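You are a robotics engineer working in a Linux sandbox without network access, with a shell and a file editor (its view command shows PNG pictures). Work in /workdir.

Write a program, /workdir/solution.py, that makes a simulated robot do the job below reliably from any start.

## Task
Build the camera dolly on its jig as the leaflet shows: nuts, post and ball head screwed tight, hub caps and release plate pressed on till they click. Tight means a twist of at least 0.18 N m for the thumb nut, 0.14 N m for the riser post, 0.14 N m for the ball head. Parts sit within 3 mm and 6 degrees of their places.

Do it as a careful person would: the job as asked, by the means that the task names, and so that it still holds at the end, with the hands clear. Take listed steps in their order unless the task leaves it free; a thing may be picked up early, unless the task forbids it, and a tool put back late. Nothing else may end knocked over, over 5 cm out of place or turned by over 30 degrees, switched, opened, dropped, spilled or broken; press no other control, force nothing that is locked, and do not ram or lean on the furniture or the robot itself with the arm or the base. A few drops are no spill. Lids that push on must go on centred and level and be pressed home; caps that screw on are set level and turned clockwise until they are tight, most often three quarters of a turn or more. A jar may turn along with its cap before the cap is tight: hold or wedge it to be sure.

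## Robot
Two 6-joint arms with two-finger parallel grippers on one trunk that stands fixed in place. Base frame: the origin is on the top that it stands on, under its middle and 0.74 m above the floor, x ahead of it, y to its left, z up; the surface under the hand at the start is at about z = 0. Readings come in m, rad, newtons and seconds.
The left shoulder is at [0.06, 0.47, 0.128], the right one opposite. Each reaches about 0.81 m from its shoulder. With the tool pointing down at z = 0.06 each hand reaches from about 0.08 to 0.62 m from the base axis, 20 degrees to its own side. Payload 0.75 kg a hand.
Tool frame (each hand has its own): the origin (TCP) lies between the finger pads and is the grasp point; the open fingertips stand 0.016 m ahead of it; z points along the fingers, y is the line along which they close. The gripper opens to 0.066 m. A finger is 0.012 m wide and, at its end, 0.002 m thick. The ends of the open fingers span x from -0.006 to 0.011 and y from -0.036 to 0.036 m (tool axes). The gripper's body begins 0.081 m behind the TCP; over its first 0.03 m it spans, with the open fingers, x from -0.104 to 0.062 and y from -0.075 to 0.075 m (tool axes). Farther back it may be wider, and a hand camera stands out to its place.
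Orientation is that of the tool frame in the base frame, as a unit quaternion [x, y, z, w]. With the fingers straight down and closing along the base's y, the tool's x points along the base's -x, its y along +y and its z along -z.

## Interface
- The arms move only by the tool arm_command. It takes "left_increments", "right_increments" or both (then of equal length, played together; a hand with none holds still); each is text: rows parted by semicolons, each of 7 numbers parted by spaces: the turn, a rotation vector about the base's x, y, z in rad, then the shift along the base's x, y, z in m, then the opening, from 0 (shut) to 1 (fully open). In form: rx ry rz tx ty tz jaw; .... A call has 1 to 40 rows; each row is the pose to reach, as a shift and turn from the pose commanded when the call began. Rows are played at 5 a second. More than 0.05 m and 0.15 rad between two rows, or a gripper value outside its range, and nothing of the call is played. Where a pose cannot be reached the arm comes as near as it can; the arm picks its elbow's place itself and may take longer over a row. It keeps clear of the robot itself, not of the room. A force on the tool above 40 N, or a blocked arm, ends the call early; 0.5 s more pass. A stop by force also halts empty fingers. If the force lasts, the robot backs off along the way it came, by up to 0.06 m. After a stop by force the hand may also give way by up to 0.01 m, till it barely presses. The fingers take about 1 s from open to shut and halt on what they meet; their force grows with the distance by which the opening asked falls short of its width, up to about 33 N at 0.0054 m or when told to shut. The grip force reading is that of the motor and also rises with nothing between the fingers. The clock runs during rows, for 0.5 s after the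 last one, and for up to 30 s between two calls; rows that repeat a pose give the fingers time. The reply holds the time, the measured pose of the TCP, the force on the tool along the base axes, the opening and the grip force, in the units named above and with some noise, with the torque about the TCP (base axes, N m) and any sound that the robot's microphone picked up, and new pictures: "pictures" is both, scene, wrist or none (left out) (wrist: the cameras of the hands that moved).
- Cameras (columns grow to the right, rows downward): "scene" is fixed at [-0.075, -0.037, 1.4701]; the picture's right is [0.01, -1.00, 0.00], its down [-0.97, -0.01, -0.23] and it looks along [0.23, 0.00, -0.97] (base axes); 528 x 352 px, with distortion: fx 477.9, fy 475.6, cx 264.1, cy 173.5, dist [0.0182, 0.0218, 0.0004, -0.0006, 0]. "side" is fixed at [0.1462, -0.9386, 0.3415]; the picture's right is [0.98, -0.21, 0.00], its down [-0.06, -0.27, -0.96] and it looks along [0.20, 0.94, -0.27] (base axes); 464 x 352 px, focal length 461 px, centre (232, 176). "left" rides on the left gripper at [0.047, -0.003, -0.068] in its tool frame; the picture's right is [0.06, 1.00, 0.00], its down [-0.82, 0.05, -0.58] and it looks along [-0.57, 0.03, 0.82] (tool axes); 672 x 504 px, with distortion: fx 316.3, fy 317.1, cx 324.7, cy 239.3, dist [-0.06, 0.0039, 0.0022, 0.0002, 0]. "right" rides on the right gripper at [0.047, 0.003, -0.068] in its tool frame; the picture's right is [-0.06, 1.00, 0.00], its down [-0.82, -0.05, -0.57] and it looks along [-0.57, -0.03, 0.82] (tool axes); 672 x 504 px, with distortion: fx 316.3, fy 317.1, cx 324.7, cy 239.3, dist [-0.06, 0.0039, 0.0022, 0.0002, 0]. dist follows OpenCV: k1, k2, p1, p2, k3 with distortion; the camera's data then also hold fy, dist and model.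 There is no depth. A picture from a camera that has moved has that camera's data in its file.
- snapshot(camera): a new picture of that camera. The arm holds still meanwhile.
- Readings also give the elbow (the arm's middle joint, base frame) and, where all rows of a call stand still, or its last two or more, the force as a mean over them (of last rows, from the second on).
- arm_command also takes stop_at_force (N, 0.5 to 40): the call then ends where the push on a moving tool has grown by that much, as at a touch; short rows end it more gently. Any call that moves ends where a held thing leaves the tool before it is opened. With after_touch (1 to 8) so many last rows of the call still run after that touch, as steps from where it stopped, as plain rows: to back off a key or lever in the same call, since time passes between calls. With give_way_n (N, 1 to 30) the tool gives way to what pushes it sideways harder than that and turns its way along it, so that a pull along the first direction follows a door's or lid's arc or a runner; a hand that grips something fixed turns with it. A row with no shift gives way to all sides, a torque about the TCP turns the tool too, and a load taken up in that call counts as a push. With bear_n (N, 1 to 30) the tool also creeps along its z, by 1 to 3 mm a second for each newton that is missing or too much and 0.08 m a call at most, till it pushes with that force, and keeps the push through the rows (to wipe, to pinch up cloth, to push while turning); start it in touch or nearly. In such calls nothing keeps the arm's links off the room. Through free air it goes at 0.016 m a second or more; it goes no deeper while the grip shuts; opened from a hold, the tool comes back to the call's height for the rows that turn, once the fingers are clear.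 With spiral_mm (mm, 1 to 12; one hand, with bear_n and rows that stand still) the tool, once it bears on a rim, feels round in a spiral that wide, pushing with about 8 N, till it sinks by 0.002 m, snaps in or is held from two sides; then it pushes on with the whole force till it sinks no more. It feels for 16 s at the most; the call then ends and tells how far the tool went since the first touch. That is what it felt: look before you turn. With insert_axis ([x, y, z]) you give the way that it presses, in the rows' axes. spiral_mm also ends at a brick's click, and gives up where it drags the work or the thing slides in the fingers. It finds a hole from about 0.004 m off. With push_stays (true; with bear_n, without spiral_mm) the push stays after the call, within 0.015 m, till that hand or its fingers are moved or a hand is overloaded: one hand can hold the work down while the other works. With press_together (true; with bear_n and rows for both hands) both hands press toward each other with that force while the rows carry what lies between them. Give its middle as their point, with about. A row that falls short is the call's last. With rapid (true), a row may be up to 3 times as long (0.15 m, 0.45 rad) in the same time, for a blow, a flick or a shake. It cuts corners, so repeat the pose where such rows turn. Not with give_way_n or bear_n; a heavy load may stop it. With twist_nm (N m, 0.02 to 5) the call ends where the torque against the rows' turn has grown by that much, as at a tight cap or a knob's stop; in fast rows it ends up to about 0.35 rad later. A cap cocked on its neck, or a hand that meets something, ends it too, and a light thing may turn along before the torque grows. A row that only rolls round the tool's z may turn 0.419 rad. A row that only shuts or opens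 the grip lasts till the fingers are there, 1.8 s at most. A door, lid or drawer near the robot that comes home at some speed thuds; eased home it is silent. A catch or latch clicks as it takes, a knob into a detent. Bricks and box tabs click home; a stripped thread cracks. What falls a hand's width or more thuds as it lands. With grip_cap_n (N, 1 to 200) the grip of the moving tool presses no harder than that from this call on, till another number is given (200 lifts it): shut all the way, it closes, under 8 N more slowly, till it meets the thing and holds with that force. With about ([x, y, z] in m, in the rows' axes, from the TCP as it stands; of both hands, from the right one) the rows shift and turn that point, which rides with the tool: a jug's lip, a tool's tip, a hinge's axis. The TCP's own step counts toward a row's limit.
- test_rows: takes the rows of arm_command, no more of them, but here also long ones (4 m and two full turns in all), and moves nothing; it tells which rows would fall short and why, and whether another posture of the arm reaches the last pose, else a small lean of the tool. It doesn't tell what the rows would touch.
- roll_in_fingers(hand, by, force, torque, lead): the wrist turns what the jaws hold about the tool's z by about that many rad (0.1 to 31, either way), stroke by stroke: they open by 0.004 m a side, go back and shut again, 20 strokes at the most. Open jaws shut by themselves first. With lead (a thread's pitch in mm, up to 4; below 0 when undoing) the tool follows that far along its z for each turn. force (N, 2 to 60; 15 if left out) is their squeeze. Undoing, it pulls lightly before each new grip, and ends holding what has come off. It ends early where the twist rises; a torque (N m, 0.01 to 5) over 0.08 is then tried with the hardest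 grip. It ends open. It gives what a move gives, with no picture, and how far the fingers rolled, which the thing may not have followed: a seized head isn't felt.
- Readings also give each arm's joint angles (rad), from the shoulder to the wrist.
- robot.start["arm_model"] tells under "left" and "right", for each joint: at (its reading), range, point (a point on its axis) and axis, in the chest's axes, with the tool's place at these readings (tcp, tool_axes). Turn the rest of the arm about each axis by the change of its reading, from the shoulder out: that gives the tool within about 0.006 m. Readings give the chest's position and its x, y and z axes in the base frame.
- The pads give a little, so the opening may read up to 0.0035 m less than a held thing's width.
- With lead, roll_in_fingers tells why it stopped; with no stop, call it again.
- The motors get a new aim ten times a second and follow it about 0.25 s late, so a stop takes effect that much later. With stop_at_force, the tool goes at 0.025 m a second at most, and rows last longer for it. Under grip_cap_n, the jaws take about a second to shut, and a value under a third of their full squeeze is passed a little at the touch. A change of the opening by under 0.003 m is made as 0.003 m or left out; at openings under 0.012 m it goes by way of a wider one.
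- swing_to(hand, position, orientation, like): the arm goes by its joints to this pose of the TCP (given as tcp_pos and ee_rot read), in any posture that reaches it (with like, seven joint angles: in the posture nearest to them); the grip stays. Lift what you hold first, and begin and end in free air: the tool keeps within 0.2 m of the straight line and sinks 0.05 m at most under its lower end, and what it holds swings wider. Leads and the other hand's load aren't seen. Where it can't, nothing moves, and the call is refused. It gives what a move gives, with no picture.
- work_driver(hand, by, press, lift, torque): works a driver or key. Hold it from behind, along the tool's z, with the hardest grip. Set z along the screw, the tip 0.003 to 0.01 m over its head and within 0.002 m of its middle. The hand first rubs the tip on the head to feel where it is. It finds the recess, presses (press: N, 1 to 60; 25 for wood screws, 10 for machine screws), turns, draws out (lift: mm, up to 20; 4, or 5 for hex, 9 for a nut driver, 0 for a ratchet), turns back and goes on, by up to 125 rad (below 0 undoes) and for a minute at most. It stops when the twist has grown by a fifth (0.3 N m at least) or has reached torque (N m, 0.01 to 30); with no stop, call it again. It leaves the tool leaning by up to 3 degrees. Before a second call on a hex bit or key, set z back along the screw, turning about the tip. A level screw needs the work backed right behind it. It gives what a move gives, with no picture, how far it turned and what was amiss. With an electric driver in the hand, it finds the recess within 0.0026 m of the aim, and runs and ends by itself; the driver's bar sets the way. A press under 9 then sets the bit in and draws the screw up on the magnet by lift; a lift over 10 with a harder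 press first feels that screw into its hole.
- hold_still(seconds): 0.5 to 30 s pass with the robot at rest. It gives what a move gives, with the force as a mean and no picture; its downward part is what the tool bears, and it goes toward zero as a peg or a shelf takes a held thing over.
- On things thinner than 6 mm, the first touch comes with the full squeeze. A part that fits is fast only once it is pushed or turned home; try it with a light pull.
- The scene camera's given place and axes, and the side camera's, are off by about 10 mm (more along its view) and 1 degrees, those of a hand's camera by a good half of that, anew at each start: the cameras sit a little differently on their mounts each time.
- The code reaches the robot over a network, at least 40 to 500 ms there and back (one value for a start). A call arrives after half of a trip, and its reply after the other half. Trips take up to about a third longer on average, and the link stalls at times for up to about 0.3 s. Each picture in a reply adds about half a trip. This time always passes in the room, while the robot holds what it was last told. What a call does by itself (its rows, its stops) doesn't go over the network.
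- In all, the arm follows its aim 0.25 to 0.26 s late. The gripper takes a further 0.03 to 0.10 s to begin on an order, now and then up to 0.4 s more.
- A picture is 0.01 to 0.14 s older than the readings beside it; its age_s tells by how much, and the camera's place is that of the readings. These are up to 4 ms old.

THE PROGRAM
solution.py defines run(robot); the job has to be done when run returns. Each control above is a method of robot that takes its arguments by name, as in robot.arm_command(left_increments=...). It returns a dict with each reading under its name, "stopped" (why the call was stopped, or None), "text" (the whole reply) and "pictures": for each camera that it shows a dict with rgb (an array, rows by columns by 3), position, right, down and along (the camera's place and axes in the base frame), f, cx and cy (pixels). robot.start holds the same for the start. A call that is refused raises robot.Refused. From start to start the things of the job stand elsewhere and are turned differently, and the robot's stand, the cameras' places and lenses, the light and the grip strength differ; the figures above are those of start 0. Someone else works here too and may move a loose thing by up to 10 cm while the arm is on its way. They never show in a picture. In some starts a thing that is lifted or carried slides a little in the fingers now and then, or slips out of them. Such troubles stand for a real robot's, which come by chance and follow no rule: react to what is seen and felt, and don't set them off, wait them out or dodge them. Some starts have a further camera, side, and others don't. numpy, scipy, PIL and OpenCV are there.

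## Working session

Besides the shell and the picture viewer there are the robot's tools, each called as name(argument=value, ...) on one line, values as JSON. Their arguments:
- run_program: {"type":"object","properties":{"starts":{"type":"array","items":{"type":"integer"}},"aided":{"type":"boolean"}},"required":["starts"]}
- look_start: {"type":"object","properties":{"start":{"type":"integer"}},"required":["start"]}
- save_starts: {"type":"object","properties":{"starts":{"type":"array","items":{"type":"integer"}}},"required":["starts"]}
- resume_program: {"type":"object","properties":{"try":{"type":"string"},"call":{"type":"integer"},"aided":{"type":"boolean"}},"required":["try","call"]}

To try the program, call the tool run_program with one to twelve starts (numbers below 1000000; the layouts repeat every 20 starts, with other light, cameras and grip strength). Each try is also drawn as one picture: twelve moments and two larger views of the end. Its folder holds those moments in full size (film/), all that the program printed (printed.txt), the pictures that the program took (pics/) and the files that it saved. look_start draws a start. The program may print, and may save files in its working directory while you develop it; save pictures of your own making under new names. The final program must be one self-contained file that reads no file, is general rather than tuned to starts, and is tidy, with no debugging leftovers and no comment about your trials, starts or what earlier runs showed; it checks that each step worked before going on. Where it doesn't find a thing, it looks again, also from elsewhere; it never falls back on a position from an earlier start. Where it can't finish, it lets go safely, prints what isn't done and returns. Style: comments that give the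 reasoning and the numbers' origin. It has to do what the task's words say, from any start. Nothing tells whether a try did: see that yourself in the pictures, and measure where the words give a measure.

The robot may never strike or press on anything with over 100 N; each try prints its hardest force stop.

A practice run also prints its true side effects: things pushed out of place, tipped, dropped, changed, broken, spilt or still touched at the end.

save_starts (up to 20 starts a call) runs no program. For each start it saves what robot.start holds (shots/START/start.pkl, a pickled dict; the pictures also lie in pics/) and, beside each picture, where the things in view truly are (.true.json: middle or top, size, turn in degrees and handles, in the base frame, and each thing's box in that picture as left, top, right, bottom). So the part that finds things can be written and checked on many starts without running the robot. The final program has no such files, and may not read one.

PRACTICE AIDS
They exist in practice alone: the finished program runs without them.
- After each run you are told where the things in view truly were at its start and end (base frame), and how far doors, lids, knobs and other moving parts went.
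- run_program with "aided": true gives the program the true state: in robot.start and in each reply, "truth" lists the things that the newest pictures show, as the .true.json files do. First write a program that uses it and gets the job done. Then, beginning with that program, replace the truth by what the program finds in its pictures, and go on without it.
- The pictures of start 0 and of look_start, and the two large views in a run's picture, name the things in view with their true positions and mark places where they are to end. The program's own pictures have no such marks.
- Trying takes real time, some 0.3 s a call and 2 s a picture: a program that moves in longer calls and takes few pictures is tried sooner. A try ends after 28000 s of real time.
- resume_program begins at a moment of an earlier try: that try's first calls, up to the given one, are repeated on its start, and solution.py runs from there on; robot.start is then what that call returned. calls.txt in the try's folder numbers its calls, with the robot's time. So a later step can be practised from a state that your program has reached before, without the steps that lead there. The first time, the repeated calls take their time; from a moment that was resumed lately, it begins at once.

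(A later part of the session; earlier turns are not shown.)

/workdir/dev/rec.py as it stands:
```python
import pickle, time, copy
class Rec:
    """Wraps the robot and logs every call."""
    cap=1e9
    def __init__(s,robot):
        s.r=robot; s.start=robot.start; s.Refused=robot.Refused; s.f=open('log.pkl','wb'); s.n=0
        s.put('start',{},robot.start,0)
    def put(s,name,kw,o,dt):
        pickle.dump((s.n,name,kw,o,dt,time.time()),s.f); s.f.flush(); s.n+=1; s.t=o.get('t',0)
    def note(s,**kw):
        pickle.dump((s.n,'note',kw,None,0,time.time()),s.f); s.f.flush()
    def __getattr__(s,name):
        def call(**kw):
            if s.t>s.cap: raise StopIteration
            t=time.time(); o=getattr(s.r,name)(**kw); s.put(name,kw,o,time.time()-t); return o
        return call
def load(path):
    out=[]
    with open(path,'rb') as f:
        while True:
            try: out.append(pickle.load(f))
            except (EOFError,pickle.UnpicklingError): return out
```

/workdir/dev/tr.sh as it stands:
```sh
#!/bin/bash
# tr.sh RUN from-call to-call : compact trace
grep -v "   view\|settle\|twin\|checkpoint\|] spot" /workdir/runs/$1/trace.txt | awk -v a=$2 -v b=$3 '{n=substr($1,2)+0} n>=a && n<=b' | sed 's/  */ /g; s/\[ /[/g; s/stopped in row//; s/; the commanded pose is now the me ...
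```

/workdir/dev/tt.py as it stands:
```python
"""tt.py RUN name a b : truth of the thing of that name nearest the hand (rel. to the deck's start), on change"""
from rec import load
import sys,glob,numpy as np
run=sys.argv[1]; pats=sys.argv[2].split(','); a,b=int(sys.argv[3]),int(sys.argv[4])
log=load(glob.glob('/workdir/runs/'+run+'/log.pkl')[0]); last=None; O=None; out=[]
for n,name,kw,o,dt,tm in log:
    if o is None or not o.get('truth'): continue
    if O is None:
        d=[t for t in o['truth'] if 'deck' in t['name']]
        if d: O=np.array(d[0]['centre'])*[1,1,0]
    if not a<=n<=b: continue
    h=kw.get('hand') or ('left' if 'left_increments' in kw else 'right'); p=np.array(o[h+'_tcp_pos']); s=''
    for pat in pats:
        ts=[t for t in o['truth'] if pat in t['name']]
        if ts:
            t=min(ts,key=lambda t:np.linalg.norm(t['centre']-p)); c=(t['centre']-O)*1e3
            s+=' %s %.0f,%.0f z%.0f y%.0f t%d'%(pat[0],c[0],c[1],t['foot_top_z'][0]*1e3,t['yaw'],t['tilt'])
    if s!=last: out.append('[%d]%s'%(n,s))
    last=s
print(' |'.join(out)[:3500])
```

run_program(starts=[18,2,0,14,7,10,17,15,1,11,22,3], aided=true)

```text
start 18: the program ran to its end; ended at 405 s after 162 calls; force stops 0; side effects: none; picture: runs/019_start18/film.png
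truly, at the start (base frame, m): dolly axle middle [0.506, 0.193, 0.019], turned -64.0 degrees; skate wheel middle [0.37, 0.125, 0.037], turned 0.0 degrees; skate wheel middle [0.37, -0.175, 0.037], turned 0.0 degrees; dolly axle middle [0.479, -0.228, 0.019], turned 38.0 degrees; skate wheel middle [0.37, 0.195, 0.037], turned 0.0 degrees; skate wheel middle [0.37, -0.245, 0.037], turned 0.0 degrees; thumb nut middle [0.4, 0.305, 0.018], turned 77.0 degrees; hub cap middle [0.285, 0.125, 0.019], turned 19.0 degrees; hub cap middle [0.285, -0.175, 0.019], turned 19.0 degrees; thumb nut middle [0.353, -0.382, 0.018], turned 103.0 degrees; hub cap middle [0.285, 0.195, 0.019], turned 19.0 degrees; hub cap middle [0.285, -0.245, 0.019], turned 19.0 degrees; riser post middle [0.297, 0.272, 0.024], turned 97.0 degrees; ball head middle [0.482, -0.312, 0.031], turned -175.0 degrees; release plate middle [0.303, -0.292, 0.018], turned 69.0 degrees; dolly deck middle [0.365, -0.025, 0.051], turned -90.0 degrees
truly, at the end (base frame, m): dolly axle middle [0.506, 0.193, 0.019], turned -64.0 degrees; skate wheel middle [0.434, 0.021, 0.049], turned 0.0 degrees; skate wheel middle [0.434, -0.071, 0.05], turned -180.0 degrees; dolly axle middle [0.434, -0.025, 0.05], turned 90.0 degrees; skate wheel middle [0.37, 0.195, 0.037], turned 0.0 degrees; skate wheel middle [0.37, -0.245, 0.037], turned 0.0 degrees; thumb nut middle [0.4, 0.305, 0.018], turned 77.0 degrees; hub cap middle [0.285, 0.125, 0.019], turned 19.0 degrees; hub cap middle [0.434, -0.092, 0.05], turned 1.0 degrees; thumb nut middle [0.434, -0.025, 0.065], turned -178.0 degrees; hub cap middle [0.434, 0.041, 0.05], turned 1.0 degrees; hub cap middle [0.285, -0.245, 0.019], turned 19.0 degrees; riser post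 middle [0.295, 0.271, 0.024], turned -172.0 degrees; ball head middle [0.482, -0.312, 0.031], turned -175.0 degrees; release plate middle [0.303, -0.292, 0.018], turned 69.0 degrees; red plug middle [0.361, 0.445, 0.007], turned -2.0 degrees
mounted 6 t 405 calls 163 cpu 40

start 2: the program ran to its end; ended at 464 s after 179 calls; force stops 0; side effects: none; picture: runs/019_start2/film.png
truly, at the start (base frame, m): dolly axle middle [0.47, 0.094, 0.019], turned 27.0 degrees; skate wheel middle [0.37, 0.125, 0.037], turned 0.0 degrees; skate wheel middle [0.37, -0.175, 0.037], turned 0.0 degrees; dolly axle middle [0.465, -0.215, 0.019], turned -90.0 degrees; skate wheel middle [0.37, 0.195, 0.037], turned 0.0 degrees; skate wheel middle [0.37, -0.245, 0.037], turned 0.0 degrees; thumb nut middle [0.393, 0.39, 0.014], turned 5.0 degrees; hub cap middle [0.285, 0.125, 0.019], turned 19.0 degrees; hub cap middle [0.285, -0.175, 0.019], turned 19.0 degrees; thumb nut middle [0.388, -0.438, 0.014], turned 4.0 degrees; hub cap middle [0.285, 0.195, 0.019], turned 19.0 degrees; hub cap middle [0.285, -0.245, 0.019], turned 19.0 degrees; riser post middle [0.463, 0.34, 0.024], turned 59.0 degrees; ball head middle [0.524, -0.245, 0.025], turned -84.0 degrees; release plate middle [0.25, -0.107, 0.018], turned -137.0 degrees; dolly deck middle [0.365, -0.025, 0.051], turned -90.0 degrees
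truly, at the end (base frame, m): dolly axle middle [0.47, 0.094, 0.019], turned 27.0 degrees; skate wheel middle [0.434, 0.022, 0.049], turned -1.0 degrees; skate wheel middle [0.433, -0.07, 0.05], turned 179.0 degrees; dolly axle middle [0.434, -0.024, 0.05], turned 89.0 degrees; skate wheel middle [0.37, 0.195, 0.037], turned 0.0 degrees; skate wheel middle [0.37, -0.245, 0.037], turned 0.0 degrees; thumb nut middle [0.393, 0.39, 0.014], turned 5.0 degrees; hub cap middle [0.435, 0.042, 0.05], turned 177.0 degrees; hub cap middle [0.285, -0.175, 0.019], turned 19.0 degrees; thumb nut middle [0.434, -0.025, 0.065], turned -108.0 degrees; hub cap middle [0.285, 0.195, 0.019], turned 19.0 degrees; hub cap middle [0.433, -0.091, 0.05], turned 167.0 degrees; riser post middle [0.465, 0.339, 0.024], turned -24.0 degrees; ball head middle [0.524, -0.245, 0.026], turned -84.0 degrees; release plate middle [0.25, -0.107, 0.018], turned -137.0 degrees; red plug middle [0.361, 0.445, 0.007], turned -2.0 degrees
wheel: the wheel is not home
mounted 6 t 464 calls 180 cpu 47

start 0: the program ran to its end; ended at 403 s after 166 calls; force stops 0; side effects: none; picture: runs/019_start0/film.png
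truly, at the start (base frame, m): dolly axle middle [0.35, 0.089, 0.019], turned 161.0 degrees; skate wheel middle [0.32, 0.175, 0.037], turned 0.0 degrees; skate wheel middle [0.32, -0.125, 0.037], turned 0.0 degrees; dolly axle middle [0.433, -0.2, 0.019], turned -132.0 degrees; skate wheel middle [0.32, 0.245, 0.037], turned 0.0 degrees; skate wheel middle [0.32, -0.195, 0.037], turned 0.0 degrees; thumb nut middle [0.188, 0.256, 0.018], turned 120.0 degrees; hub cap middle [0.235, 0.175, 0.019], turned 19.0 degrees; hub cap middle [0.235, -0.125, 0.019], turned 19.0 degrees; thumb nut middle [0.291, -0.383, 0.012], turned 86.0 degrees; hub cap middle [0.235, 0.245, 0.019], turned 19.0 degrees; hub cap middle [0.235, -0.195, 0.019], turned 19.0 degrees; riser post middle [0.439, 0.389, 0.024], turned 122.0 degrees; ball head middle [0.494, -0.363, 0.023], turned -126.0 degrees; release plate middle [0.148, -0.149, 0.007], turned 2.0 degrees; dolly deck middle [0.315, 0.025, 0.051], turned -90.0 degrees
truly, at the end (base frame, m): dolly axle middle [0.349, 0.084, 0.019], turned 153.0 degrees; skate wheel middle [0.383, 0.071, 0.053], turned -26.0 degrees; skate wheel middle [0.32, -0.125, 0.037], turned 0.0 degrees; dolly axle middle [0.383, 0.025, 0.051], turned -90.0 degrees; skate wheel middle [0.32, 0.245, 0.037], turned 0.0 degrees; skate wheel middle [0.32, -0.195, 0.037], turned 0.0 degrees; thumb nut middle [0.383, 0.024, 0.066], turned -102.0 degrees; hub cap middle [0.235, 0.175, 0.019], turned 19.0 degrees; hub cap middle [0.235, -0.125, 0.019], turned 19.0 degrees; thumb nut middle [0.291, -0.383, 0.012], turned 89.0 degrees; hub cap middle [0.235, 0.245, 0.019], turned 19.0 degrees; hub cap middle [0.235, -0.195, 0.019], turned 19.0 degrees; riser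 post middle [0.441, 0.39, 0.024], turned 32.0 degrees; ball head middle [0.494, -0.363, 0.023], turned -126.0 degrees; release plate middle [0.148, -0.149, 0.007], turned 2.0 degrees; dolly deck middle [0.315, 0.025, 0.052], turned -90.0 degrees
wheel: the wheel is not home
wheel: the wheel is not home
wheel: the wheel is not home
wheel: the wheel is not home
wheel: the wheel is not home
wheel: the wheel is not home
wheel: the wheel is not home
wheel: the wheel is not home
END Trouble('the wheel could not be put on')
mounted 2 t 403 calls 167 cpu 40

start 14: the program ran to its end; ended at 410 s after 160 calls; force stops 1, the hardest at 47 N; side effects: none; picture: runs/019_start14/film.png
truly, at the start (base frame, m): dolly axle middle [0.477, -0.048, 0.011], turned 97.0 degrees; skate wheel middle [0.32, 0.175, 0.037], turned 0.0 degrees; skate wheel middle [0.32, -0.125, 0.037], turned 0.0 degrees; dolly axle middle [0.51, -0.248, 0.011], turned -9.0 degrees; skate wheel middle [0.32, 0.245, 0.037], turned 0.0 degrees; skate wheel middle [0.32, -0.195, 0.037], turned 0.0 degrees; thumb nut middle [0.308, 0.39, 0.018], turned 159.0 degrees; hub cap middle [0.235, 0.175, 0.019], turned 19.0 degrees; hub cap middle [0.235, -0.125, 0.019], turned 19.0 degrees; thumb nut middle [0.41, -0.386, 0.009], turned -102.0 degrees; hub cap middle [0.235, 0.245, 0.019], turned 19.0 degrees; hub cap middle [0.235, -0.195, 0.019], turned 19.0 degrees; riser post middle [0.184, 0.162, 0.024], turned 52.0 degrees; ball head middle [0.489, -0.343, 0.02], turned -8.0 degrees; release plate middle [0.255, -0.267, 0.018], turned -143.0 degrees; dolly deck middle [0.315, 0.025, 0.051], turned -90.0 degrees
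truly, at the end (base frame, m): dolly axle middle [0.477, -0.048, 0.011], turned 97.0 degrees; skate wheel middle [0.384, 0.072, 0.049], turned -180.0 degrees; skate wheel middle [0.32, -0.125, 0.037], turned 0.0 degrees; dolly axle middle [0.384, 0.026, 0.05], turned 90.0 degrees; skate wheel middle [0.32, 0.245, 0.037], turned -180.0 degrees; skate wheel middle [0.384, -0.02, 0.05], turned -180.0 degrees; thumb nut middle [0.384, 0.026, 0.065], turned -118.0 degrees; hub cap middle [0.384, 0.093, 0.05], turned 179.0 degrees; hub cap middle [0.235, -0.125, 0.019], turned 19.0 degrees; thumb nut middle [0.41, -0.386, 0.009], turned -102.0 degrees; hub cap middle [0.235, 0.245, 0.019], turned 19.0 degrees; hub cap middle [0.409, -0.078, 0.019], turned -96.0 degrees; riser post middle [0.184, 0.162, 0.024], turned 52.0 degrees; ball head middle [0.489, -0.343, 0.02], turned -8.0 degrees; release plate middle [0.255, -0.267, 0.018], turned -143.0 degrees; dolly deck middle [0.316, 0.025, 0.051], turned -90.0 degrees
hub cap: the hub cap did not click
hub cap: there is no way to take hold of the hub cap
hub cap: there is no way to take hold of the hub cap
hub cap: there is no way to take hold of the hub cap
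hub cap: there is no way to take hold of the hub cap
hub cap: there is no way to take hold of the hub cap
hub cap: there is no way to take hold of the hub cap
hub cap: there is no way to take hold of the hub cap
END Trouble('the hub cap could not be put on')
mounted 5 t 410 calls 161 cpu 42

start 7: the program ran to its end; ended at 434 s after 172 calls; force stops 0; side effects: none; picture: runs/019_start7/film.png
truly, at the start (base frame, m): dolly axle middle [0.445, 0.175, 0.019], turned 124.0 degrees; skate wheel middle [0.32, 0.225, 0.037], turned 0.0 degrees; skate wheel middle [0.32, -0.075, 0.037], turned 0.0 degrees; dolly axle middle [0.415, -0.115, 0.019], turned -90.0 degrees; skate wheel middle [0.32, 0.295, 0.037], turned 0.0 degrees; skate wheel middle [0.32, -0.145, 0.037], turned 0.0 degrees; thumb nut middle [0.231, 0.335, 0.018], turned -102.0 degrees; hub cap middle [0.235, 0.225, 0.019], turned 19.0 degrees; hub cap middle [0.235, -0.075, 0.019], turned 19.0 degrees; thumb nut middle [0.289, -0.302, 0.018], turned -117.0 degrees; hub cap middle [0.235, 0.295, 0.019], turned 19.0 degrees; hub cap middle [0.235, -0.145, 0.019], turned 19.0 degrees; riser post middle [0.369, 0.439, 0.024], turned 135.0 degrees; ball head middle [0.47, -0.267, 0.028], turned 18.0 degrees; release plate middle [0.15, -0.164, 0.013], turned -58.0 degrees; dolly deck middle [0.315, 0.075, 0.051], turned -90.0 degrees
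truly, at the end (base frame, m): dolly axle middle [0.384, 0.074, 0.05], turned 90.0 degrees; skate wheel middle [0.383, 0.12, 0.049], turned 0.0 degrees; skate wheel middle [0.32, -0.075, 0.037], turned 0.0 degrees; dolly axle middle [0.415, -0.115, 0.019], turned -90.0 degrees; skate wheel middle [0.32, 0.295, 0.037], turned 0.0 degrees; skate wheel middle [0.384, 0.028, 0.05], turned 0.0 degrees; thumb nut middle [0.384, 0.075, 0.065], turned 19.0 degrees; hub cap middle [0.383, 0.141, 0.05], turned 1.0 degrees; hub cap middle [0.384, 0.008, 0.05], turned 1.0 degrees; thumb nut middle [0.289, -0.302, 0.018], turned -117.0 degrees; hub cap middle [0.235, 0.295, 0.019], turned 19.0 degrees; hub cap middle [0.235, -0.145, 0.019], turned 19.0 degrees; riser post middle [0.366, 0.439, 0.024], turned 178.0 degrees; ball head middle [0.47, -0.267, 0.028], turned 19.0 degrees; release plate middle [0.149, -0.164, 0.013], turned -58.0 degrees; red plug middle [0.311, 0.545, 0.007], turned -2.0 degrees
mounted 6 t 434 calls 173 cpu 45

start 10: the program ran to its end; ended at 418 s after 167 calls; force stops 0; side effects: none; picture: runs/019_start10/film.png
truly, at the start (base frame, m): dolly axle middle [0.307, 0.104, 0.019], turned 160.0 degrees; skate wheel middle [0.32, 0.175, 0.037], turned 0.0 degrees; skate wheel middle [0.32, -0.125, 0.037], turned 0.0 degrees; dolly axle middle [0.423, -0.26, 0.019], turned 179.0 degrees; skate wheel middle [0.32, 0.245, 0.037], turned 0.0 degrees; skate wheel middle [0.32, -0.195, 0.037], turned 0.0 degrees; thumb nut middle [0.436, 0.417, 0.018], turned -142.0 degrees; hub cap middle [0.235, 0.175, 0.019], turned 19.0 degrees; hub cap middle [0.235, -0.125, 0.019], turned 19.0 degrees; thumb nut middle [0.342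, -0.408, 0.007], turned -5.0 degrees; hub cap middle [0.235, 0.245, 0.019], turned 19.0 degrees; hub cap middle [0.235, -0.195, 0.019], turned 19.0 degrees; riser post middle [0.31, 0.415, 0.024], turned -132.0 degrees; ball head middle [0.446, -0.35, 0.031], turned 39.0 degrees; release plate middle [0.166, -0.271, 0.017], turned 124.0 degrees; dolly deck middle [0.315, 0.025, 0.051], turned -90.0 degrees
truly, at the end (base frame, m): dolly axle middle [0.384, 0.026, 0.05], turned 91.0 degrees; skate wheel middle [0.383, 0.072, 0.049], turned 1.0 degrees; skate wheel middle [0.385, -0.02, 0.05], turned -179.0 degrees; dolly axle middle [0.423, -0.26, 0.019], turned 179.0 degrees; skate wheel middle [0.32, 0.245, 0.037], turned 0.0 degrees; skate wheel middle [0.32, -0.195, 0.037], turned 180.0 degrees; thumb nut middle [0.384, 0.026, 0.065], turned -44.0 degrees; hub cap middle [0.383, 0.092, 0.05], turned 180.0 degrees; hub cap middle [0.385, -0.041, 0.05], turned 2.0 degrees; thumb nut middle [0.342, -0.408, 0.007], turned -5.0 degrees; hub cap middle [0.235, 0.245, 0.019], turned 19.0 degrees; hub cap middle [0.235, -0.195, 0.019], turned 19.0 degrees; riser post middle [0.308, 0.413, 0.024], turned -134.0 degrees; ball head middle [0.446, -0.35, 0.031], turned 38.0 degrees; release plate middle [0.165, -0.271, 0.016], turned 124.0 degrees; white plug middle [0.319, -0.455, 0.006], turned -179.0 degrees
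mounted 6 t 418 calls 168 cpu 45

start 17: the program ran to its end; ended at 486 s after 178 calls; force stops 0; side effects: none; picture: runs/019_start17/film.png
truly, at the start (base frame, m): dolly axle middle [0.433, 0.152, 0.019], turned -153.0 degrees; skate wheel middle [0.32, 0.075, 0.037], turned 0.0 degrees; skate wheel middle [0.32, -0.225, 0.037], turned 0.0 degrees; dolly axle middle [0.486, -0.443, 0.008], turned -79.0 degrees; skate wheel middle [0.32, 0.145, 0.037], turned 0.0 degrees; skate wheel middle [0.32, -0.295, 0.037], turned 0.0 degrees; thumb nut middle [0.469, 0.219, 0.012], turned 172.0 degrees; hub cap middle [0.235, 0.075, 0.019], turned 19.0 degrees; hub cap middle [0.235, -0.225, 0.019], turned 19.0 degrees; thumb nut middle [0.334, -0.333, 0.018], turned -177.0 degrees; hub cap middle [0.235, 0.145, 0.019], turned 19.0 degrees; hub cap middle [0.235, -0.295, 0.019], turned 19.0 degrees; riser post middle [0.385, 0.272, 0.024], turned 28.0 degrees; ball head middle [0.363, -0.411, 0.031], turned 25.0 degrees; release plate middle [0.167, -0.263, 0.017], turned 158.0 degrees; dolly deck middle [0.315, -0.075, 0.051], turned -90.0 degrees
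truly, at the end (base frame, m): dolly axle middle [0.433, 0.152, 0.019], turned -153.0 degrees; skate wheel middle [0.32, 0.075, 0.037], turned 0.0 degrees; skate wheel middle [0.32, -0.225, 0.037], turned 0.0 degrees; dolly axle middle [0.486, -0.443, 0.008], turned -79.0 degrees; skate wheel middle [0.32, 0.145, 0.037], turned 0.0 degrees; skate wheel middle [0.32, -0.295, 0.037], turned 0.0 degrees; thumb nut middle [0.469, 0.219, 0.012], turned 174.0 degrees; hub cap middle [0.235, 0.075, 0.019], turned 19.0 degrees; hub cap middle [0.235, -0.225, 0.019], turned 19.0 degrees; thumb nut middle [0.334, -0.333, 0.018], turned -177.0 degrees; hub cap middle [0.235, 0.145, 0.019], turned 19.0 degrees; hub cap middle [0.235, -0.295, 0.019], turned 19.0 degrees; riser post middle [0.316, -0.074, 0.067], turned -79.0 degrees; ball head middle [0.316, -0.074, 0.11], turned -158.0 degrees; release plate middle [0.316, -0.074, 0.142], turned -159.0 degrees; white plug middle [0.319, -0.555, 0.006], turned -179.0 degrees
riser post: the riser post is not where it was
release plate: the release plate does not go on
mounted 3 t 486 calls 179 cpu 77

start 15: the program ran to its end; ended at 430 s after 170 calls; force stops 0; side effects: none; picture: runs/019_start15/film.png
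truly, at the start (base frame, m): dolly axle middle [0.371, 0.086, 0.019], turned 1.0 degrees; skate wheel middle [0.32, 0.175, 0.037], turned 0.0 degrees; skate wheel middle [0.32, -0.125, 0.037], turned 0.0 degrees; dolly axle middle [0.404, -0.226, 0.019], turned 104.0 degrees; skate wheel middle [0.32, 0.245, 0.037], turned 0.0 degrees; skate wheel middle [0.32, -0.195, 0.037], turned 0.0 degrees; thumb nut middle [0.173, 0.244, 0.018], turned -21.0 degrees; hub cap middle [0.235, 0.175, 0.019], turned 19.0 degrees; hub cap middle [0.235, -0.125, 0.019], turned 19.0 degrees; thumb nut middle [0.422, -0.389, 0.007], turned -32.0 degrees; hub cap middle [0.235, 0.245, 0.019], turned 19.0 degrees; hub cap middle [0.235, -0.195, 0.019], turned 19.0 degrees; riser post middle [0.21, 0.356, 0.024], turned 105.0 degrees; ball head middle [0.493, -0.227, 0.02], turned 81.0 degrees; release plate middle [0.212, -0.311, 0.018], turned -49.0 degrees; dolly deck middle [0.315, 0.025, 0.051], turned -90.0 degrees
truly, at the end (base frame, m): dolly axle middle [0.371, 0.086, 0.019], turned 1.0 degrees; skate wheel middle [0.32, 0.175, 0.037], turned 0.0 degrees; skate wheel middle [0.32, -0.125, 0.037], turned 0.0 degrees; dolly axle middle [0.404, -0.226, 0.019], turned 104.0 degrees; skate wheel middle [0.32, 0.245, 0.037], turned 0.0 degrees; skate wheel middle [0.32, -0.195, 0.037], turned 0.0 degrees; thumb nut middle [0.173, 0.244, 0.018], turned -21.0 degrees; hub cap middle [0.235, 0.175, 0.019], turned 19.0 degrees; hub cap middle [0.235, -0.125, 0.019], turned 19.0 degrees; thumb nut middle [0.422, -0.389, 0.007], turned -32.0 degrees; hub cap middle [0.235, 0.245, 0.019], turned 19.0 degrees; hub cap middle [0.235, -0.195, 0.019], turned 19.0 degrees; riser post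 middle [0.315, 0.025, 0.067], turned -8.0 degrees; ball head middle [0.315, 0.025, 0.11], turned 174.0 degrees; release plate middle [0.315, 0.025, 0.142], turned -6.0 degrees; red plug middle [0.311, 0.495, 0.007], turned -2.0 degrees
mounted 3 t 430 calls 171 cpu 60

start 1: the program ran to its end; ended at 341 s after 131 calls; force stops 0; side effects: none; picture: runs/019_start1/film.png
truly, at the start (base frame, m): dolly axle middle [0.452, 0.173, 0.019], turned -108.0 degrees; skate wheel middle [0.32, 0.175, 0.037], turned 0.0 degrees; skate wheel middle [0.32, -0.125, 0.037], turned 0.0 degrees; dolly axle middle [0.474, -0.298, 0.015], turned 113.0 degrees; skate wheel middle [0.32, 0.245, 0.037], turned 0.0 degrees; skate wheel middle [0.32, -0.195, 0.037], turned 0.0 degrees; thumb nut middle [0.185, 0.282, 0.018], turned -119.0 degrees; hub cap middle [0.235, 0.175, 0.019], turned 19.0 degrees; hub cap middle [0.235, -0.125, 0.019], turned 19.0 degrees; thumb nut middle [0.306, -0.325, 0.018], turned -122.0 degrees; hub cap middle [0.235, 0.245, 0.019], turned 19.0 degrees; hub cap middle [0.235, -0.195, 0.019], turned 19.0 degrees; riser post middle [0.274, 0.304, 0.024], turned -79.0 degrees; ball head middle [0.372, -0.371, 0.029], turned 167.0 degrees; release plate middle [0.143, -0.078, 0.007], turned -139.0 degrees; dolly deck middle [0.315, 0.025, 0.051], turned -90.0 degrees
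truly, at the end (base frame, m): dolly axle middle [0.452, 0.173, 0.019], turned -108.0 degrees; skate wheel middle [0.32, 0.175, 0.037], turned 0.0 degrees; skate wheel middle [0.32, -0.125, 0.037], turned 0.0 degrees; dolly axle middle [0.474, -0.298, 0.015], turned 113.0 degrees; skate wheel middle [0.32, 0.245, 0.037], turned 0.0 degrees; skate wheel middle [0.32, -0.195, 0.037], turned 0.0 degrees; thumb nut middle [0.185, 0.282, 0.018], turned -119.0 degrees; hub cap middle [0.235, 0.175, 0.019], turned 19.0 degrees; hub cap middle [0.235, -0.125, 0.019], turned 19.0 degrees; thumb nut middle [0.306, -0.325, 0.018], turned -122.0 degrees; hub cap middle [0.235, 0.245, 0.019], turned 19.0 degrees; hub cap middle [0.235, -0.195, 0.019], turned 19.0 degrees; riser post middle [0.314, 0.026, 0.067], turned -28.0 degrees; ball head middle [0.314, 0.026, 0.11], turned -98.0 degrees; release plate middle [0.143, -0.078, 0.007], turned -139.0 degrees; dolly deck middle [0.314, 0.026, 0.051], turned -90.0 degrees
release plate: there is no way to take the release plate to its place
release plate: there is no way to take the release plate to its place
release plate: there is no way to take the release plate to its place
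release plate: there is no way to take the release plate to its place
release plate: there is no way to take the release plate to its place
release plate: there is no way to take the release plate to its place
release plate: there is no way to take the release plate to its place
release plate: there is no way to take the release plate to its place
END Trouble('the release plate could not be put on')
mounted 2 t 341 calls 132 cpu 208

start 11: the program ran to its end; ended at 451 s after 165 calls; force stops 0; side effects: none; picture: runs/019_start11/film.png
truly, at the start (base frame, m): dolly axle middle [0.41, 0.191, 0.019], turned 66.0 degrees; skate wheel middle [0.32, 0.225, 0.037], turned 0.0 degrees; skate wheel middle [0.32, -0.075, 0.037], turned 0.0 degrees; dolly axle middle [0.497, -0.273, 0.011], turned 126.0 degrees; skate wheel middle [0.32, 0.295, 0.037], turned 0.0 degrees; skate wheel middle [0.32, -0.145, 0.037], turned 0.0 degrees; thumb nut middle [0.162, 0.285, 0.012], turned -137.0 degrees; hub cap middle [0.235, 0.225, 0.019], turned 19.0 degrees; hub cap middle [0.235, -0.075, 0.019], turned 19.0 degrees; thumb nut middle [0.346, -0.241, 0.018], turned -70.0 degrees; hub cap middle [0.235, 0.295, 0.019], turned 19.0 degrees; hub cap middle [0.235, -0.145, 0.019], turned 19.0 degrees; riser post middle [0.499, 0.381, 0.013], turned -6.0 degrees; ball head middle [0.402, -0.144, 0.031], turned 8.0 degrees; release plate middle [0.166, -0.285, 0.017], turned 61.0 degrees; dolly deck middle [0.315, 0.075, 0.051], turned -90.0 degrees
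truly, at the end (base frame, m): dolly axle middle [0.41, 0.191, 0.019], turned 66.0 degrees; skate wheel middle [0.32, 0.225, 0.037], turned 0.0 degrees; skate wheel middle [0.32, -0.075, 0.037], turned 0.0 degrees; dolly axle middle [0.497, -0.272, 0.01], turned 126.0 degrees; skate wheel middle [0.32, 0.295, 0.037], turned 0.0 degrees; skate wheel middle [0.32, -0.145, 0.037], turned 0.0 degrees; thumb nut middle [0.162, 0.285, 0.012], turned -139.0 degrees; hub cap middle [0.235, 0.225, 0.019], turned 19.0 degrees; hub cap middle [0.235, -0.075, 0.019], turned 19.0 degrees; thumb nut middle [0.346, -0.241, 0.018], turned -70.0 degrees; hub cap middle [0.235, 0.295, 0.019], turned 19.0 degrees; hub cap middle [0.235, -0.145, 0.019], turned 19.0 degrees; riser post middle [0.314, 0.076, 0.067], turned -131.0 degrees; ball head middle [0.314, 0.076, 0.11], turned 99.0 degrees; release plate middle [0.314, 0.076, 0.142], turned 99.0 degrees; white plug middle [0.319, -0.405, 0.006], turned -179.0 degrees
mounted 3 t 450 calls 166 cpu 60

start 22: the program ran to its end; ended at 548 s after 202 calls; force stops 0; side effects: none; picture: runs/019_start22/film.png
truly, at the start (base frame, m): dolly axle middle [0.47, 0.094, 0.019], turned 27.0 degrees; skate wheel middle [0.37, 0.125, 0.037], turned 0.0 degrees; skate wheel middle [0.37, -0.175, 0.037], turned 0.0 degrees; dolly axle middle [0.465, -0.215, 0.019], turned -90.0 degrees; skate wheel middle [0.37, 0.195, 0.037], turned 0.0 degrees; skate wheel middle [0.37, -0.245, 0.037], turned 0.0 degrees; thumb nut middle [0.393, 0.39, 0.014], turned 5.0 degrees; hub cap middle [0.285, 0.125, 0.019], turned 19.0 degrees; hub cap middle [0.285, -0.175, 0.019], turned 19.0 degrees; thumb nut middle [0.388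, -0.438, 0.014], turned 4.0 degrees; hub cap middle [0.285, 0.195, 0.019], turned 19.0 degrees; hub cap middle [0.285, -0.245, 0.019], turned 19.0 degrees; riser post middle [0.463, 0.34, 0.024], turned 59.0 degrees; ball head middle [0.524, -0.245, 0.025], turned -84.0 degrees; release plate middle [0.25, -0.107, 0.018], turned -137.0 degrees; dolly deck middle [0.365, -0.025, 0.051], turned -90.0 degrees
truly, at the end (base frame, m): dolly axle middle [0.47, 0.094, 0.019], turned 27.0 degrees; skate wheel middle [0.37, 0.125, 0.037], turned 0.0 degrees; skate wheel middle [0.37, -0.175, 0.037], turned 0.0 degrees; dolly axle middle [0.465, -0.215, 0.019], turned -90.0 degrees; skate wheel middle [0.37, 0.195, 0.037], turned 0.0 degrees; skate wheel middle [0.37, -0.245, 0.037], turned 0.0 degrees; thumb nut middle [0.393, 0.39, 0.014], turned 5.0 degrees; hub cap middle [0.285, 0.125, 0.019], turned 19.0 degrees; hub cap middle [0.285, -0.175, 0.019], turned 19.0 degrees; thumb nut middle [0.388, -0.438, 0.014], turned 4.0 degrees; hub cap middle [0.285, 0.195, 0.019], turned 19.0 degrees; hub cap middle [0.285, -0.245, 0.019], turned 19.0 degrees; riser post middle [0.365, -0.025, 0.067], turned -67.0 degrees; ball head middle [0.365, -0.025, 0.11], turned -161.0 degrees; release plate middle [0.365, -0.025, 0.142], turned -161.0 degrees; white plug middle [0.369, -0.505, 0.006], turned -179.0 degrees
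release plate: the release plate does not go on
release plate: the release plate does not go on
mounted 3 t 548 calls 203 cpu 52

start 3: the program ran to its end; ended at 466 s after 169 calls; force stops 0; side effects: none; picture: runs/019_start3/film.png
truly, at the start (base frame, m): dolly axle middle [0.464, 0.234, 0.018], turned -155.0 degrees; skate wheel middle [0.32, 0.125, 0.037], turned 0.0 degrees; skate wheel middle [0.32, -0.175, 0.037], turned 0.0 degrees; dolly axle middle [0.375, -0.416, 0.019], turned -81.0 degrees; skate wheel middle [0.32, 0.195, 0.037], turned 0.0 degrees; skate wheel middle [0.32, -0.245, 0.037], turned 0.0 degrees; thumb nut middle [0.274, 0.255, 0.018], turned 99.0 degrees; hub cap middle [0.235, 0.125, 0.019], turned 19.0 degrees; hub cap middle [0.235, -0.175, 0.019], turned 19.0 degrees; thumb nut middle [0.43, -0.433, 0.012], turned 2.0 degrees; hub cap middle [0.235, 0.195, 0.019], turned 19.0 degrees; hub cap middle [0.235, -0.245, 0.019], turned 19.0 degrees; riser post middle [0.249, 0.325, 0.024], turned -156.0 degrees; ball head middle [0.504, -0.285, 0.02], turned -108.0 degrees; release plate middle [0.241, -0.298, 0.018], turned 100.0 degrees; dolly deck middle [0.315, -0.025, 0.051], turned -90.0 degrees
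truly, at the end (base frame, m): dolly axle middle [0.464, 0.234, 0.018], turned -155.0 degrees; skate wheel middle [0.32, 0.125, 0.037], turned 0.0 degrees; skate wheel middle [0.32, -0.175, 0.037], turned 0.0 degrees; dolly axle middle [0.375, -0.416, 0.019], turned -81.0 degrees; skate wheel middle [0.32, 0.195, 0.037], turned 0.0 degrees; skate wheel middle [0.321, -0.258, 0.037], turned -160.0 degrees; thumb nut middle [0.274, 0.255, 0.018], turned 99.0 degrees; hub cap middle [0.235, 0.125, 0.019], turned 19.0 degrees; hub cap middle [0.235, -0.175, 0.019], turned 19.0 degrees; thumb nut middle [0.431, -0.434, 0.012], turned 1.0 degrees; hub cap middle [0.235, 0.195, 0.019], turned 19.0 degrees; hub cap middle [0.235, -0.245, 0.019], turned 19.0 degrees; riser post middle [0.315, -0.025, 0.067], turned -63.0 degrees; ball head middle [0.315, -0.025, 0.11], turned 22.0 degrees; release plate middle [0.315, -0.025, 0.142], turned -158.0 degrees; red plug middle [0.311, 0.445, 0.007], turned -2.0 degrees
release plate: the right arm was stopped: stopped in row 6 (right hand): the held thing left the tool; the commanded pose is now the measured one
release plate: the right arm was stopped: stopped in row 8 (right hand): the held thing left the tool; the commanded pose is now the measured one
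mounted 3 t 466 calls 170 cpu 50
```

```bash
cd /workdir/dev; python3 tt.py 019_start0 nut,deck 48 135; echo; grep -n "stroke\|tighten" ../runs/019_start0/trace.txt | sed 's/  */ /g' | cut -d: -f2 | cut -c1-100
```

```text
[48] n 68,1 z63 y-41 t0 d 0,0 z33 y-89 t0 |[49] n 68,1 z62 y-17 t0 d 0,0 z33 y-89 t0 |[54] n 68,1 z63 y-17 t0 d 0,0 z33 y-89 t0 |[55] n 68,1 z62 y-17 t0 d 0,0 z33 y-89 t0 |[56] n 68,1 z61 y6 t0 d 0,0 z33 y-89 t0 |[61] n 67,2 z62 y6 t1 d 0,1 z33 y-89 t1 |[63] n 68,2 z60 y26 t1 d 0,0 z33 y-89 t1 |[64] n 68,1 z60 y26 t0 d 0,0 z33 y-89 t0 |[68] n 68,1 z61 y26 t0 d 0,0 z33 y-89 t0 |[69] n 68,1 z60 y26 t0 d 0,0 z33 y-89 t0 |[70] n 67,1 z59 y49 t1 d -1,1 z33 y-90 t1 |[71] n 67,1 z59 y49 t0 d -1,1 z33 y-90 t0 |[75] n 68,1 z60 y49 t1 d 0,1 z33 y-89 t1 |[76] n 68,1 z60 y49 t1 d 0,1 z33 y-89 t0 |[77] n 68,1 z58 y74 t0 d 0,1 z33 y-89 t0 |[82] n 68,1 z59 y74 t0 d 0,0 z33 y-89 t0 |[84] n 68,1 z58 y-58 t0 d 0,1 z33 y-89 t0 |[86] n 68,1 z58 y-82 t0 d 0,0 z33 y-89 t0 |[87] n 68,1 z58 y-81 t0 d 0,0 z33 y-90 t0 |[89] n 68,1 z58 y-84 t0 d 0,0 z33 y-90 t0 |[90] n 68,1 z58 y-87 t0 d 0,0 z33 y-90 t0 |[91] n 68,1 z58 y-90 t0 d 0,0 z33 y-90 t0 |[92] n 68,1 z58 y-93 t0 d 0,1 z33 y-90 t0 |[93] n 68,1 z58 y-96 t0 d 0,1 z33 y-90 t0 |[94] n 68,1 z58 y-99 t0 d 0,1 z33 y-90 t0 |[95] n 68,1 z58 y-102 t0 d 0,1 z33 y-90 t0 |[104] n 68,0 z58 y-102 t0 d 0,0 z33 y-90 t0 |[105] n 68,-1 z58 y-102 t0 d 0,0 z33 y-91 t0 |[106] n 68,-1 z58 y-103 t1 d 0,0 z33 y-91 t1 |[107] n 68,-2 z58 y-102 t2 d 0,0 z33 y-91 t2 |[108] n 68,-2 z58 y-103 t2 d 0,0 z33 y-91 t2 |[110] n 68,-2 z58 y-102 t2 d 0,0 z33 y-91 t2 |[132] n 68,-2 z58 y-102 t2 d 0,0 z33 y-90 t2

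[42 153] stroke -2.49 to 2.94 twist 0.02 spun 5.4 False [ 0.70 -0.20 3.60] w 26.6 out 4.5
[49 166] stroke -2.95 to 2.93 twist 0.04 spun 11.3 False [ 0.90 -0.80 3.20] w 27.0 out 4.5
[56 178] stroke -2.95 to 2.94 twist 0.03 spun 17.2 False [-0.30 -0.70 0.80] w 27.4 out 3.3
[63 191] stroke -2.95 to 2.93 twist 0.02 spun 23.1 False [-3.70 5.10 0.40] w 27.0 out 2.4
[70 204] stroke -2.95 to 2.94 twist 0.05 spun 29.0 False [ 2.60 -4.60 2.70] w 26.6 out 2.0
[77 216] stroke -2.95 to 2.94 twist -0.01 spun 34.9 False [-3.70 4.80 -0.20] w 27.0 out -0.1
[84 227] stroke -2.95 to -0.65 twist 0.07 spun 37.2 False [-0.60 0.80 0.40] w 27.4 out 0.5
[87 230] stroke -0.65 to -0.08 twist 0.04 spun 37.7 True [ 4.50 -6.00 -0.20] w 26.8 out 0.4
[89 232] tighten -0.023 lag 0.011 twist 0.13
[90 233] tighten 0.042 lag 0.016 twist 0.18
[91 234] tighten 0.108 lag 0.020 twist 0.19
[92 235] tighten 0.176 lag 0.022 twist 0.24
[93 235] tighten 0.246 lag 0.022 twist 0.26
[94 236] tighten 0.314 lag 0.024 twist 0.32
[95 237] tighten 0.377 lag 0.031 twist 0.34
```

View /workdir/runs/019_start0/film.png

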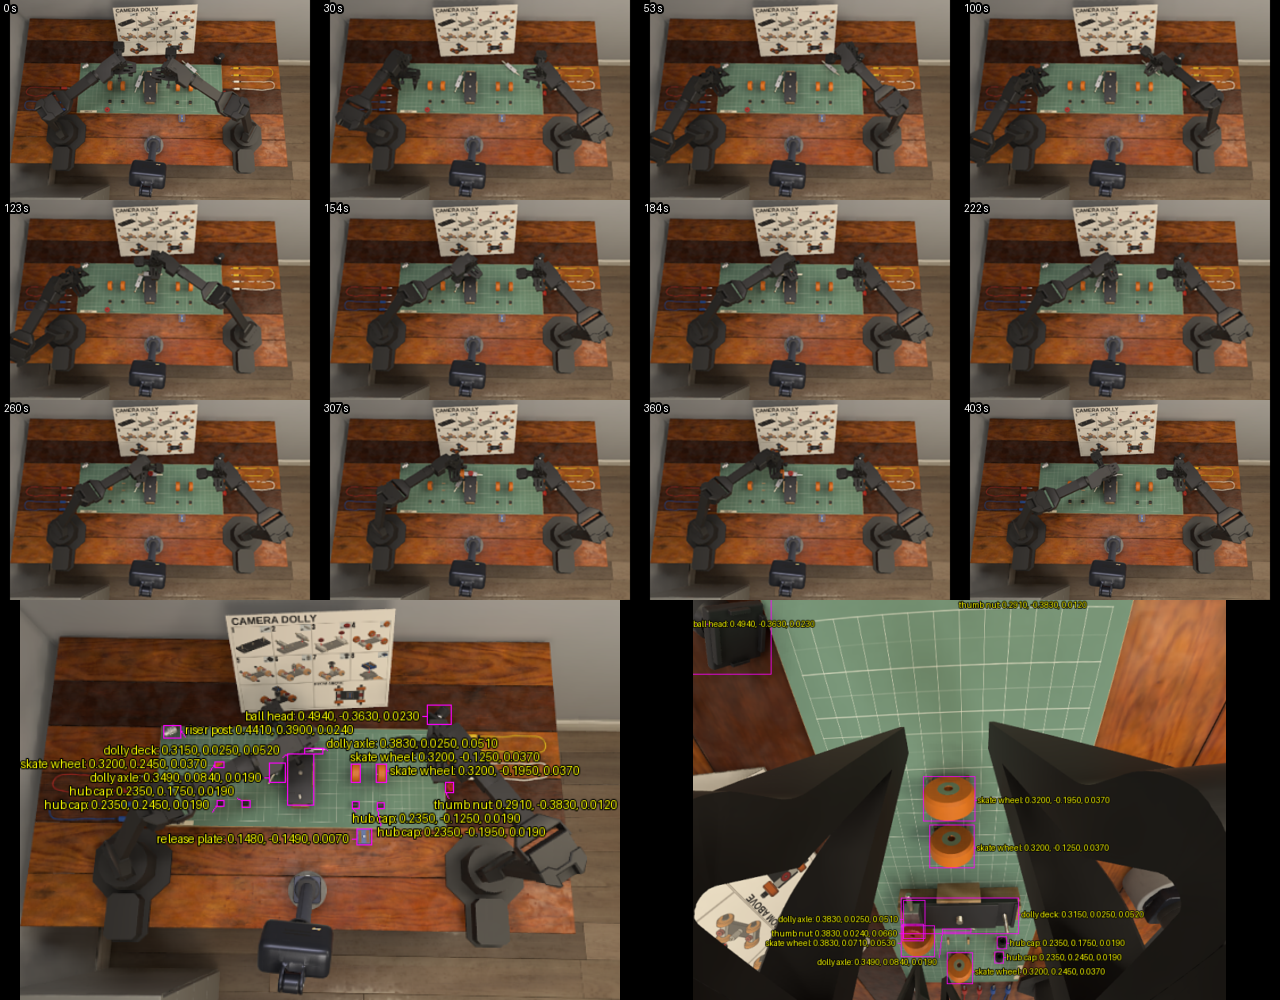

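```bash
cd /workdir/dev; n=$(grep "plan hub" ../runs/019_start14/trace.txt | tail -1 | sed 's/\[\([0-9]*\) .*/\1/'); ./tr.sh 019_start14 $n 165 150 | grep -v "TROUBLE there is"; python3 tt.py 019_start14 cap,deck $n 165
```

```text
[138 365] plan hub cap 0 7.0 right pick 4.3 slack 5.0 tilt 15 [-80.01 -220.01 19.14] None
[140 372] track hub cap 0.81 0.81 [-0.02 0.13 0.02 -0.61 -11.19 -0.25] tilt 90.0
[142 376] grabbed w 15.1 of 16.3 [0.69 -0.71 -0.93 1.85 -4.38 4.6] [-1.2 1.0 -0.3]
[144 382] track hub cap 0.76 0.76 [0.52 0.11 2.64 -70.25 0.49 6.8] tilt 86.8
[144 382] grip [2.89 0.68 -3.97 2.75 -70.16 -7.24]
[144 382] deck 0.69 92 [0.39 -0.9 0.0 -0.05 -0.0 -4.4]
[144 382] track axle 0.48 0.48 [0.42 0.67 -0.0 -0.01 0.0 3.99] tilt 0.0
[144 382] track wheel 0.73 0.73 [-1.0 0.07 0.03 -0.18 -0.02 -19.84] tilt 90.0
[145 384] pushed to 5.5 [-0.03 -2.87 7.66] 0.5 [-6.3 -11.0 0.5]
[146 386] pushed to 1.2 [-1.92 -5.08 7.7] 1.0 [-7.9 -15.0 1.5]
[147 390] stirred to 3.2 [-6.94 -5.93 5.6] 0.6 [9.3 6.8 -4.1]
[148 391] pushed to 0.0 [-7.02 -7.29 4.13] 0.7 [-3.5 -8.8 -2.0]
[150 396] braced [2.93 1.83 0.37 1.95 -0.33 4.62] [-6.0 9.3 1.8]
[151 397] press right 12 [0.36 1.9 0.42 5.35 -6.83 12.48] [-1.9 -15.7 -1.8] False w 15.1
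[151 397] press left 12 [0.26 -0.3 0.2 0.62 -1.26 0.02] [0.7 12.0 -2.2] False w 25.9
[152 398] press right 19 [0.62 2.25 0.33 6.96 -14.13 26.86] [-6.1 -25.5 0.9] False w 15.1
[152 398] press left 19 [0.04 -0.49 0.41 -0.78 2.89 2.57] [0.5 19.5 0.1] False w 25.9
[153 400] press right 26 [-0.24 8.21 1.71 27.91 -25.81 38.34] [-6.6 -31.6 -1.7] False w 15.1
[153 400] press left 26 [-1.38 -1.38 0.64 -2.91 12.79 5.25] [-1.5 28.7 -0.6] False w 25.9
[154 401] stop  3 (right hand): the force on the tool passed its limit at 47 N (the readings are from after the stop)
[155 402] stop  3 (right hand): the force on the tool passed its limit at 47 N (the readings are from after the stop)
[156 403] press right 32 [-0.08 8.22 1.08 28.78 -28.56 48.52] [-3.0 -0.9 -3.8] False w 14.9
[156 403] press left 33 [-0.72 -0.4 0.93 -3.27 18.05 10.11] [2.0 -0.1 0.0] False w 25.9
[160 410] TROUBLE the hub cap did not click
[160 410] Traceback (most recent call last):
[138] c 70,66 z42 y177 t90 d 0,0 z33 y-91 t0 |[139] c -80,220 z11 y19 t90 d 0,0 z33 y-91 t0 |[140] c -80,-220 z11 y19 t90 |[142] c -79,-220 z11 y-173 t90 |[143] c -77,-220 z38 y160 t90 |[144] c 71,-85 z46 y133 t91 d 0,0 z33 y-91 t0 |[145] c 69,-74 z38 y104 t94 d 1,1 z33 y-90 t0 |[146] c 71,-74 z36 y114 t93 d 1,1 z33 y-90 t0 |[147] c 72,-72 z31 y112 t94 d 0,0 z33 y-91 t0 |[148] c 73,-70 z31 y107 t94 d 0,1 z33 y-90 t0 |[149] c 69,68 z41 y131 t91 d 0,1 z33 y-90 t1 |[150] c 68,68 z41 y128 t91 d 0,1 z33 y-90 t1 |[151] c 69,68 z41 y126 t91 d 1,1 z33 y-90 t1 |[152] c 69,68 z41 y127 t91 d 1,1 z33 y-90 t1 |[153] c 69,67 z43 y160 t90 d 1,0 z33 y-90 t1 |[154] c 69,68 z41 y123 t91 d 1,0 z33 y-90 t1 |[155] c 73,-64 z31 y25 t91 d 1,0 z33 y-90 t1 |[156] c 69,68 z41 y123 t91 d 1,0 z33 y-90 t1 |[157] c 69,68 z41 y121 t91 d 1,0 z33 y-90 t1 |[158] c 69,68 z41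 y118 t91 d 1,0 z33 y-90 t1 |[159] c 94,-103 z11 y-96 t90 d 1,0 z33 y-90 t0
```

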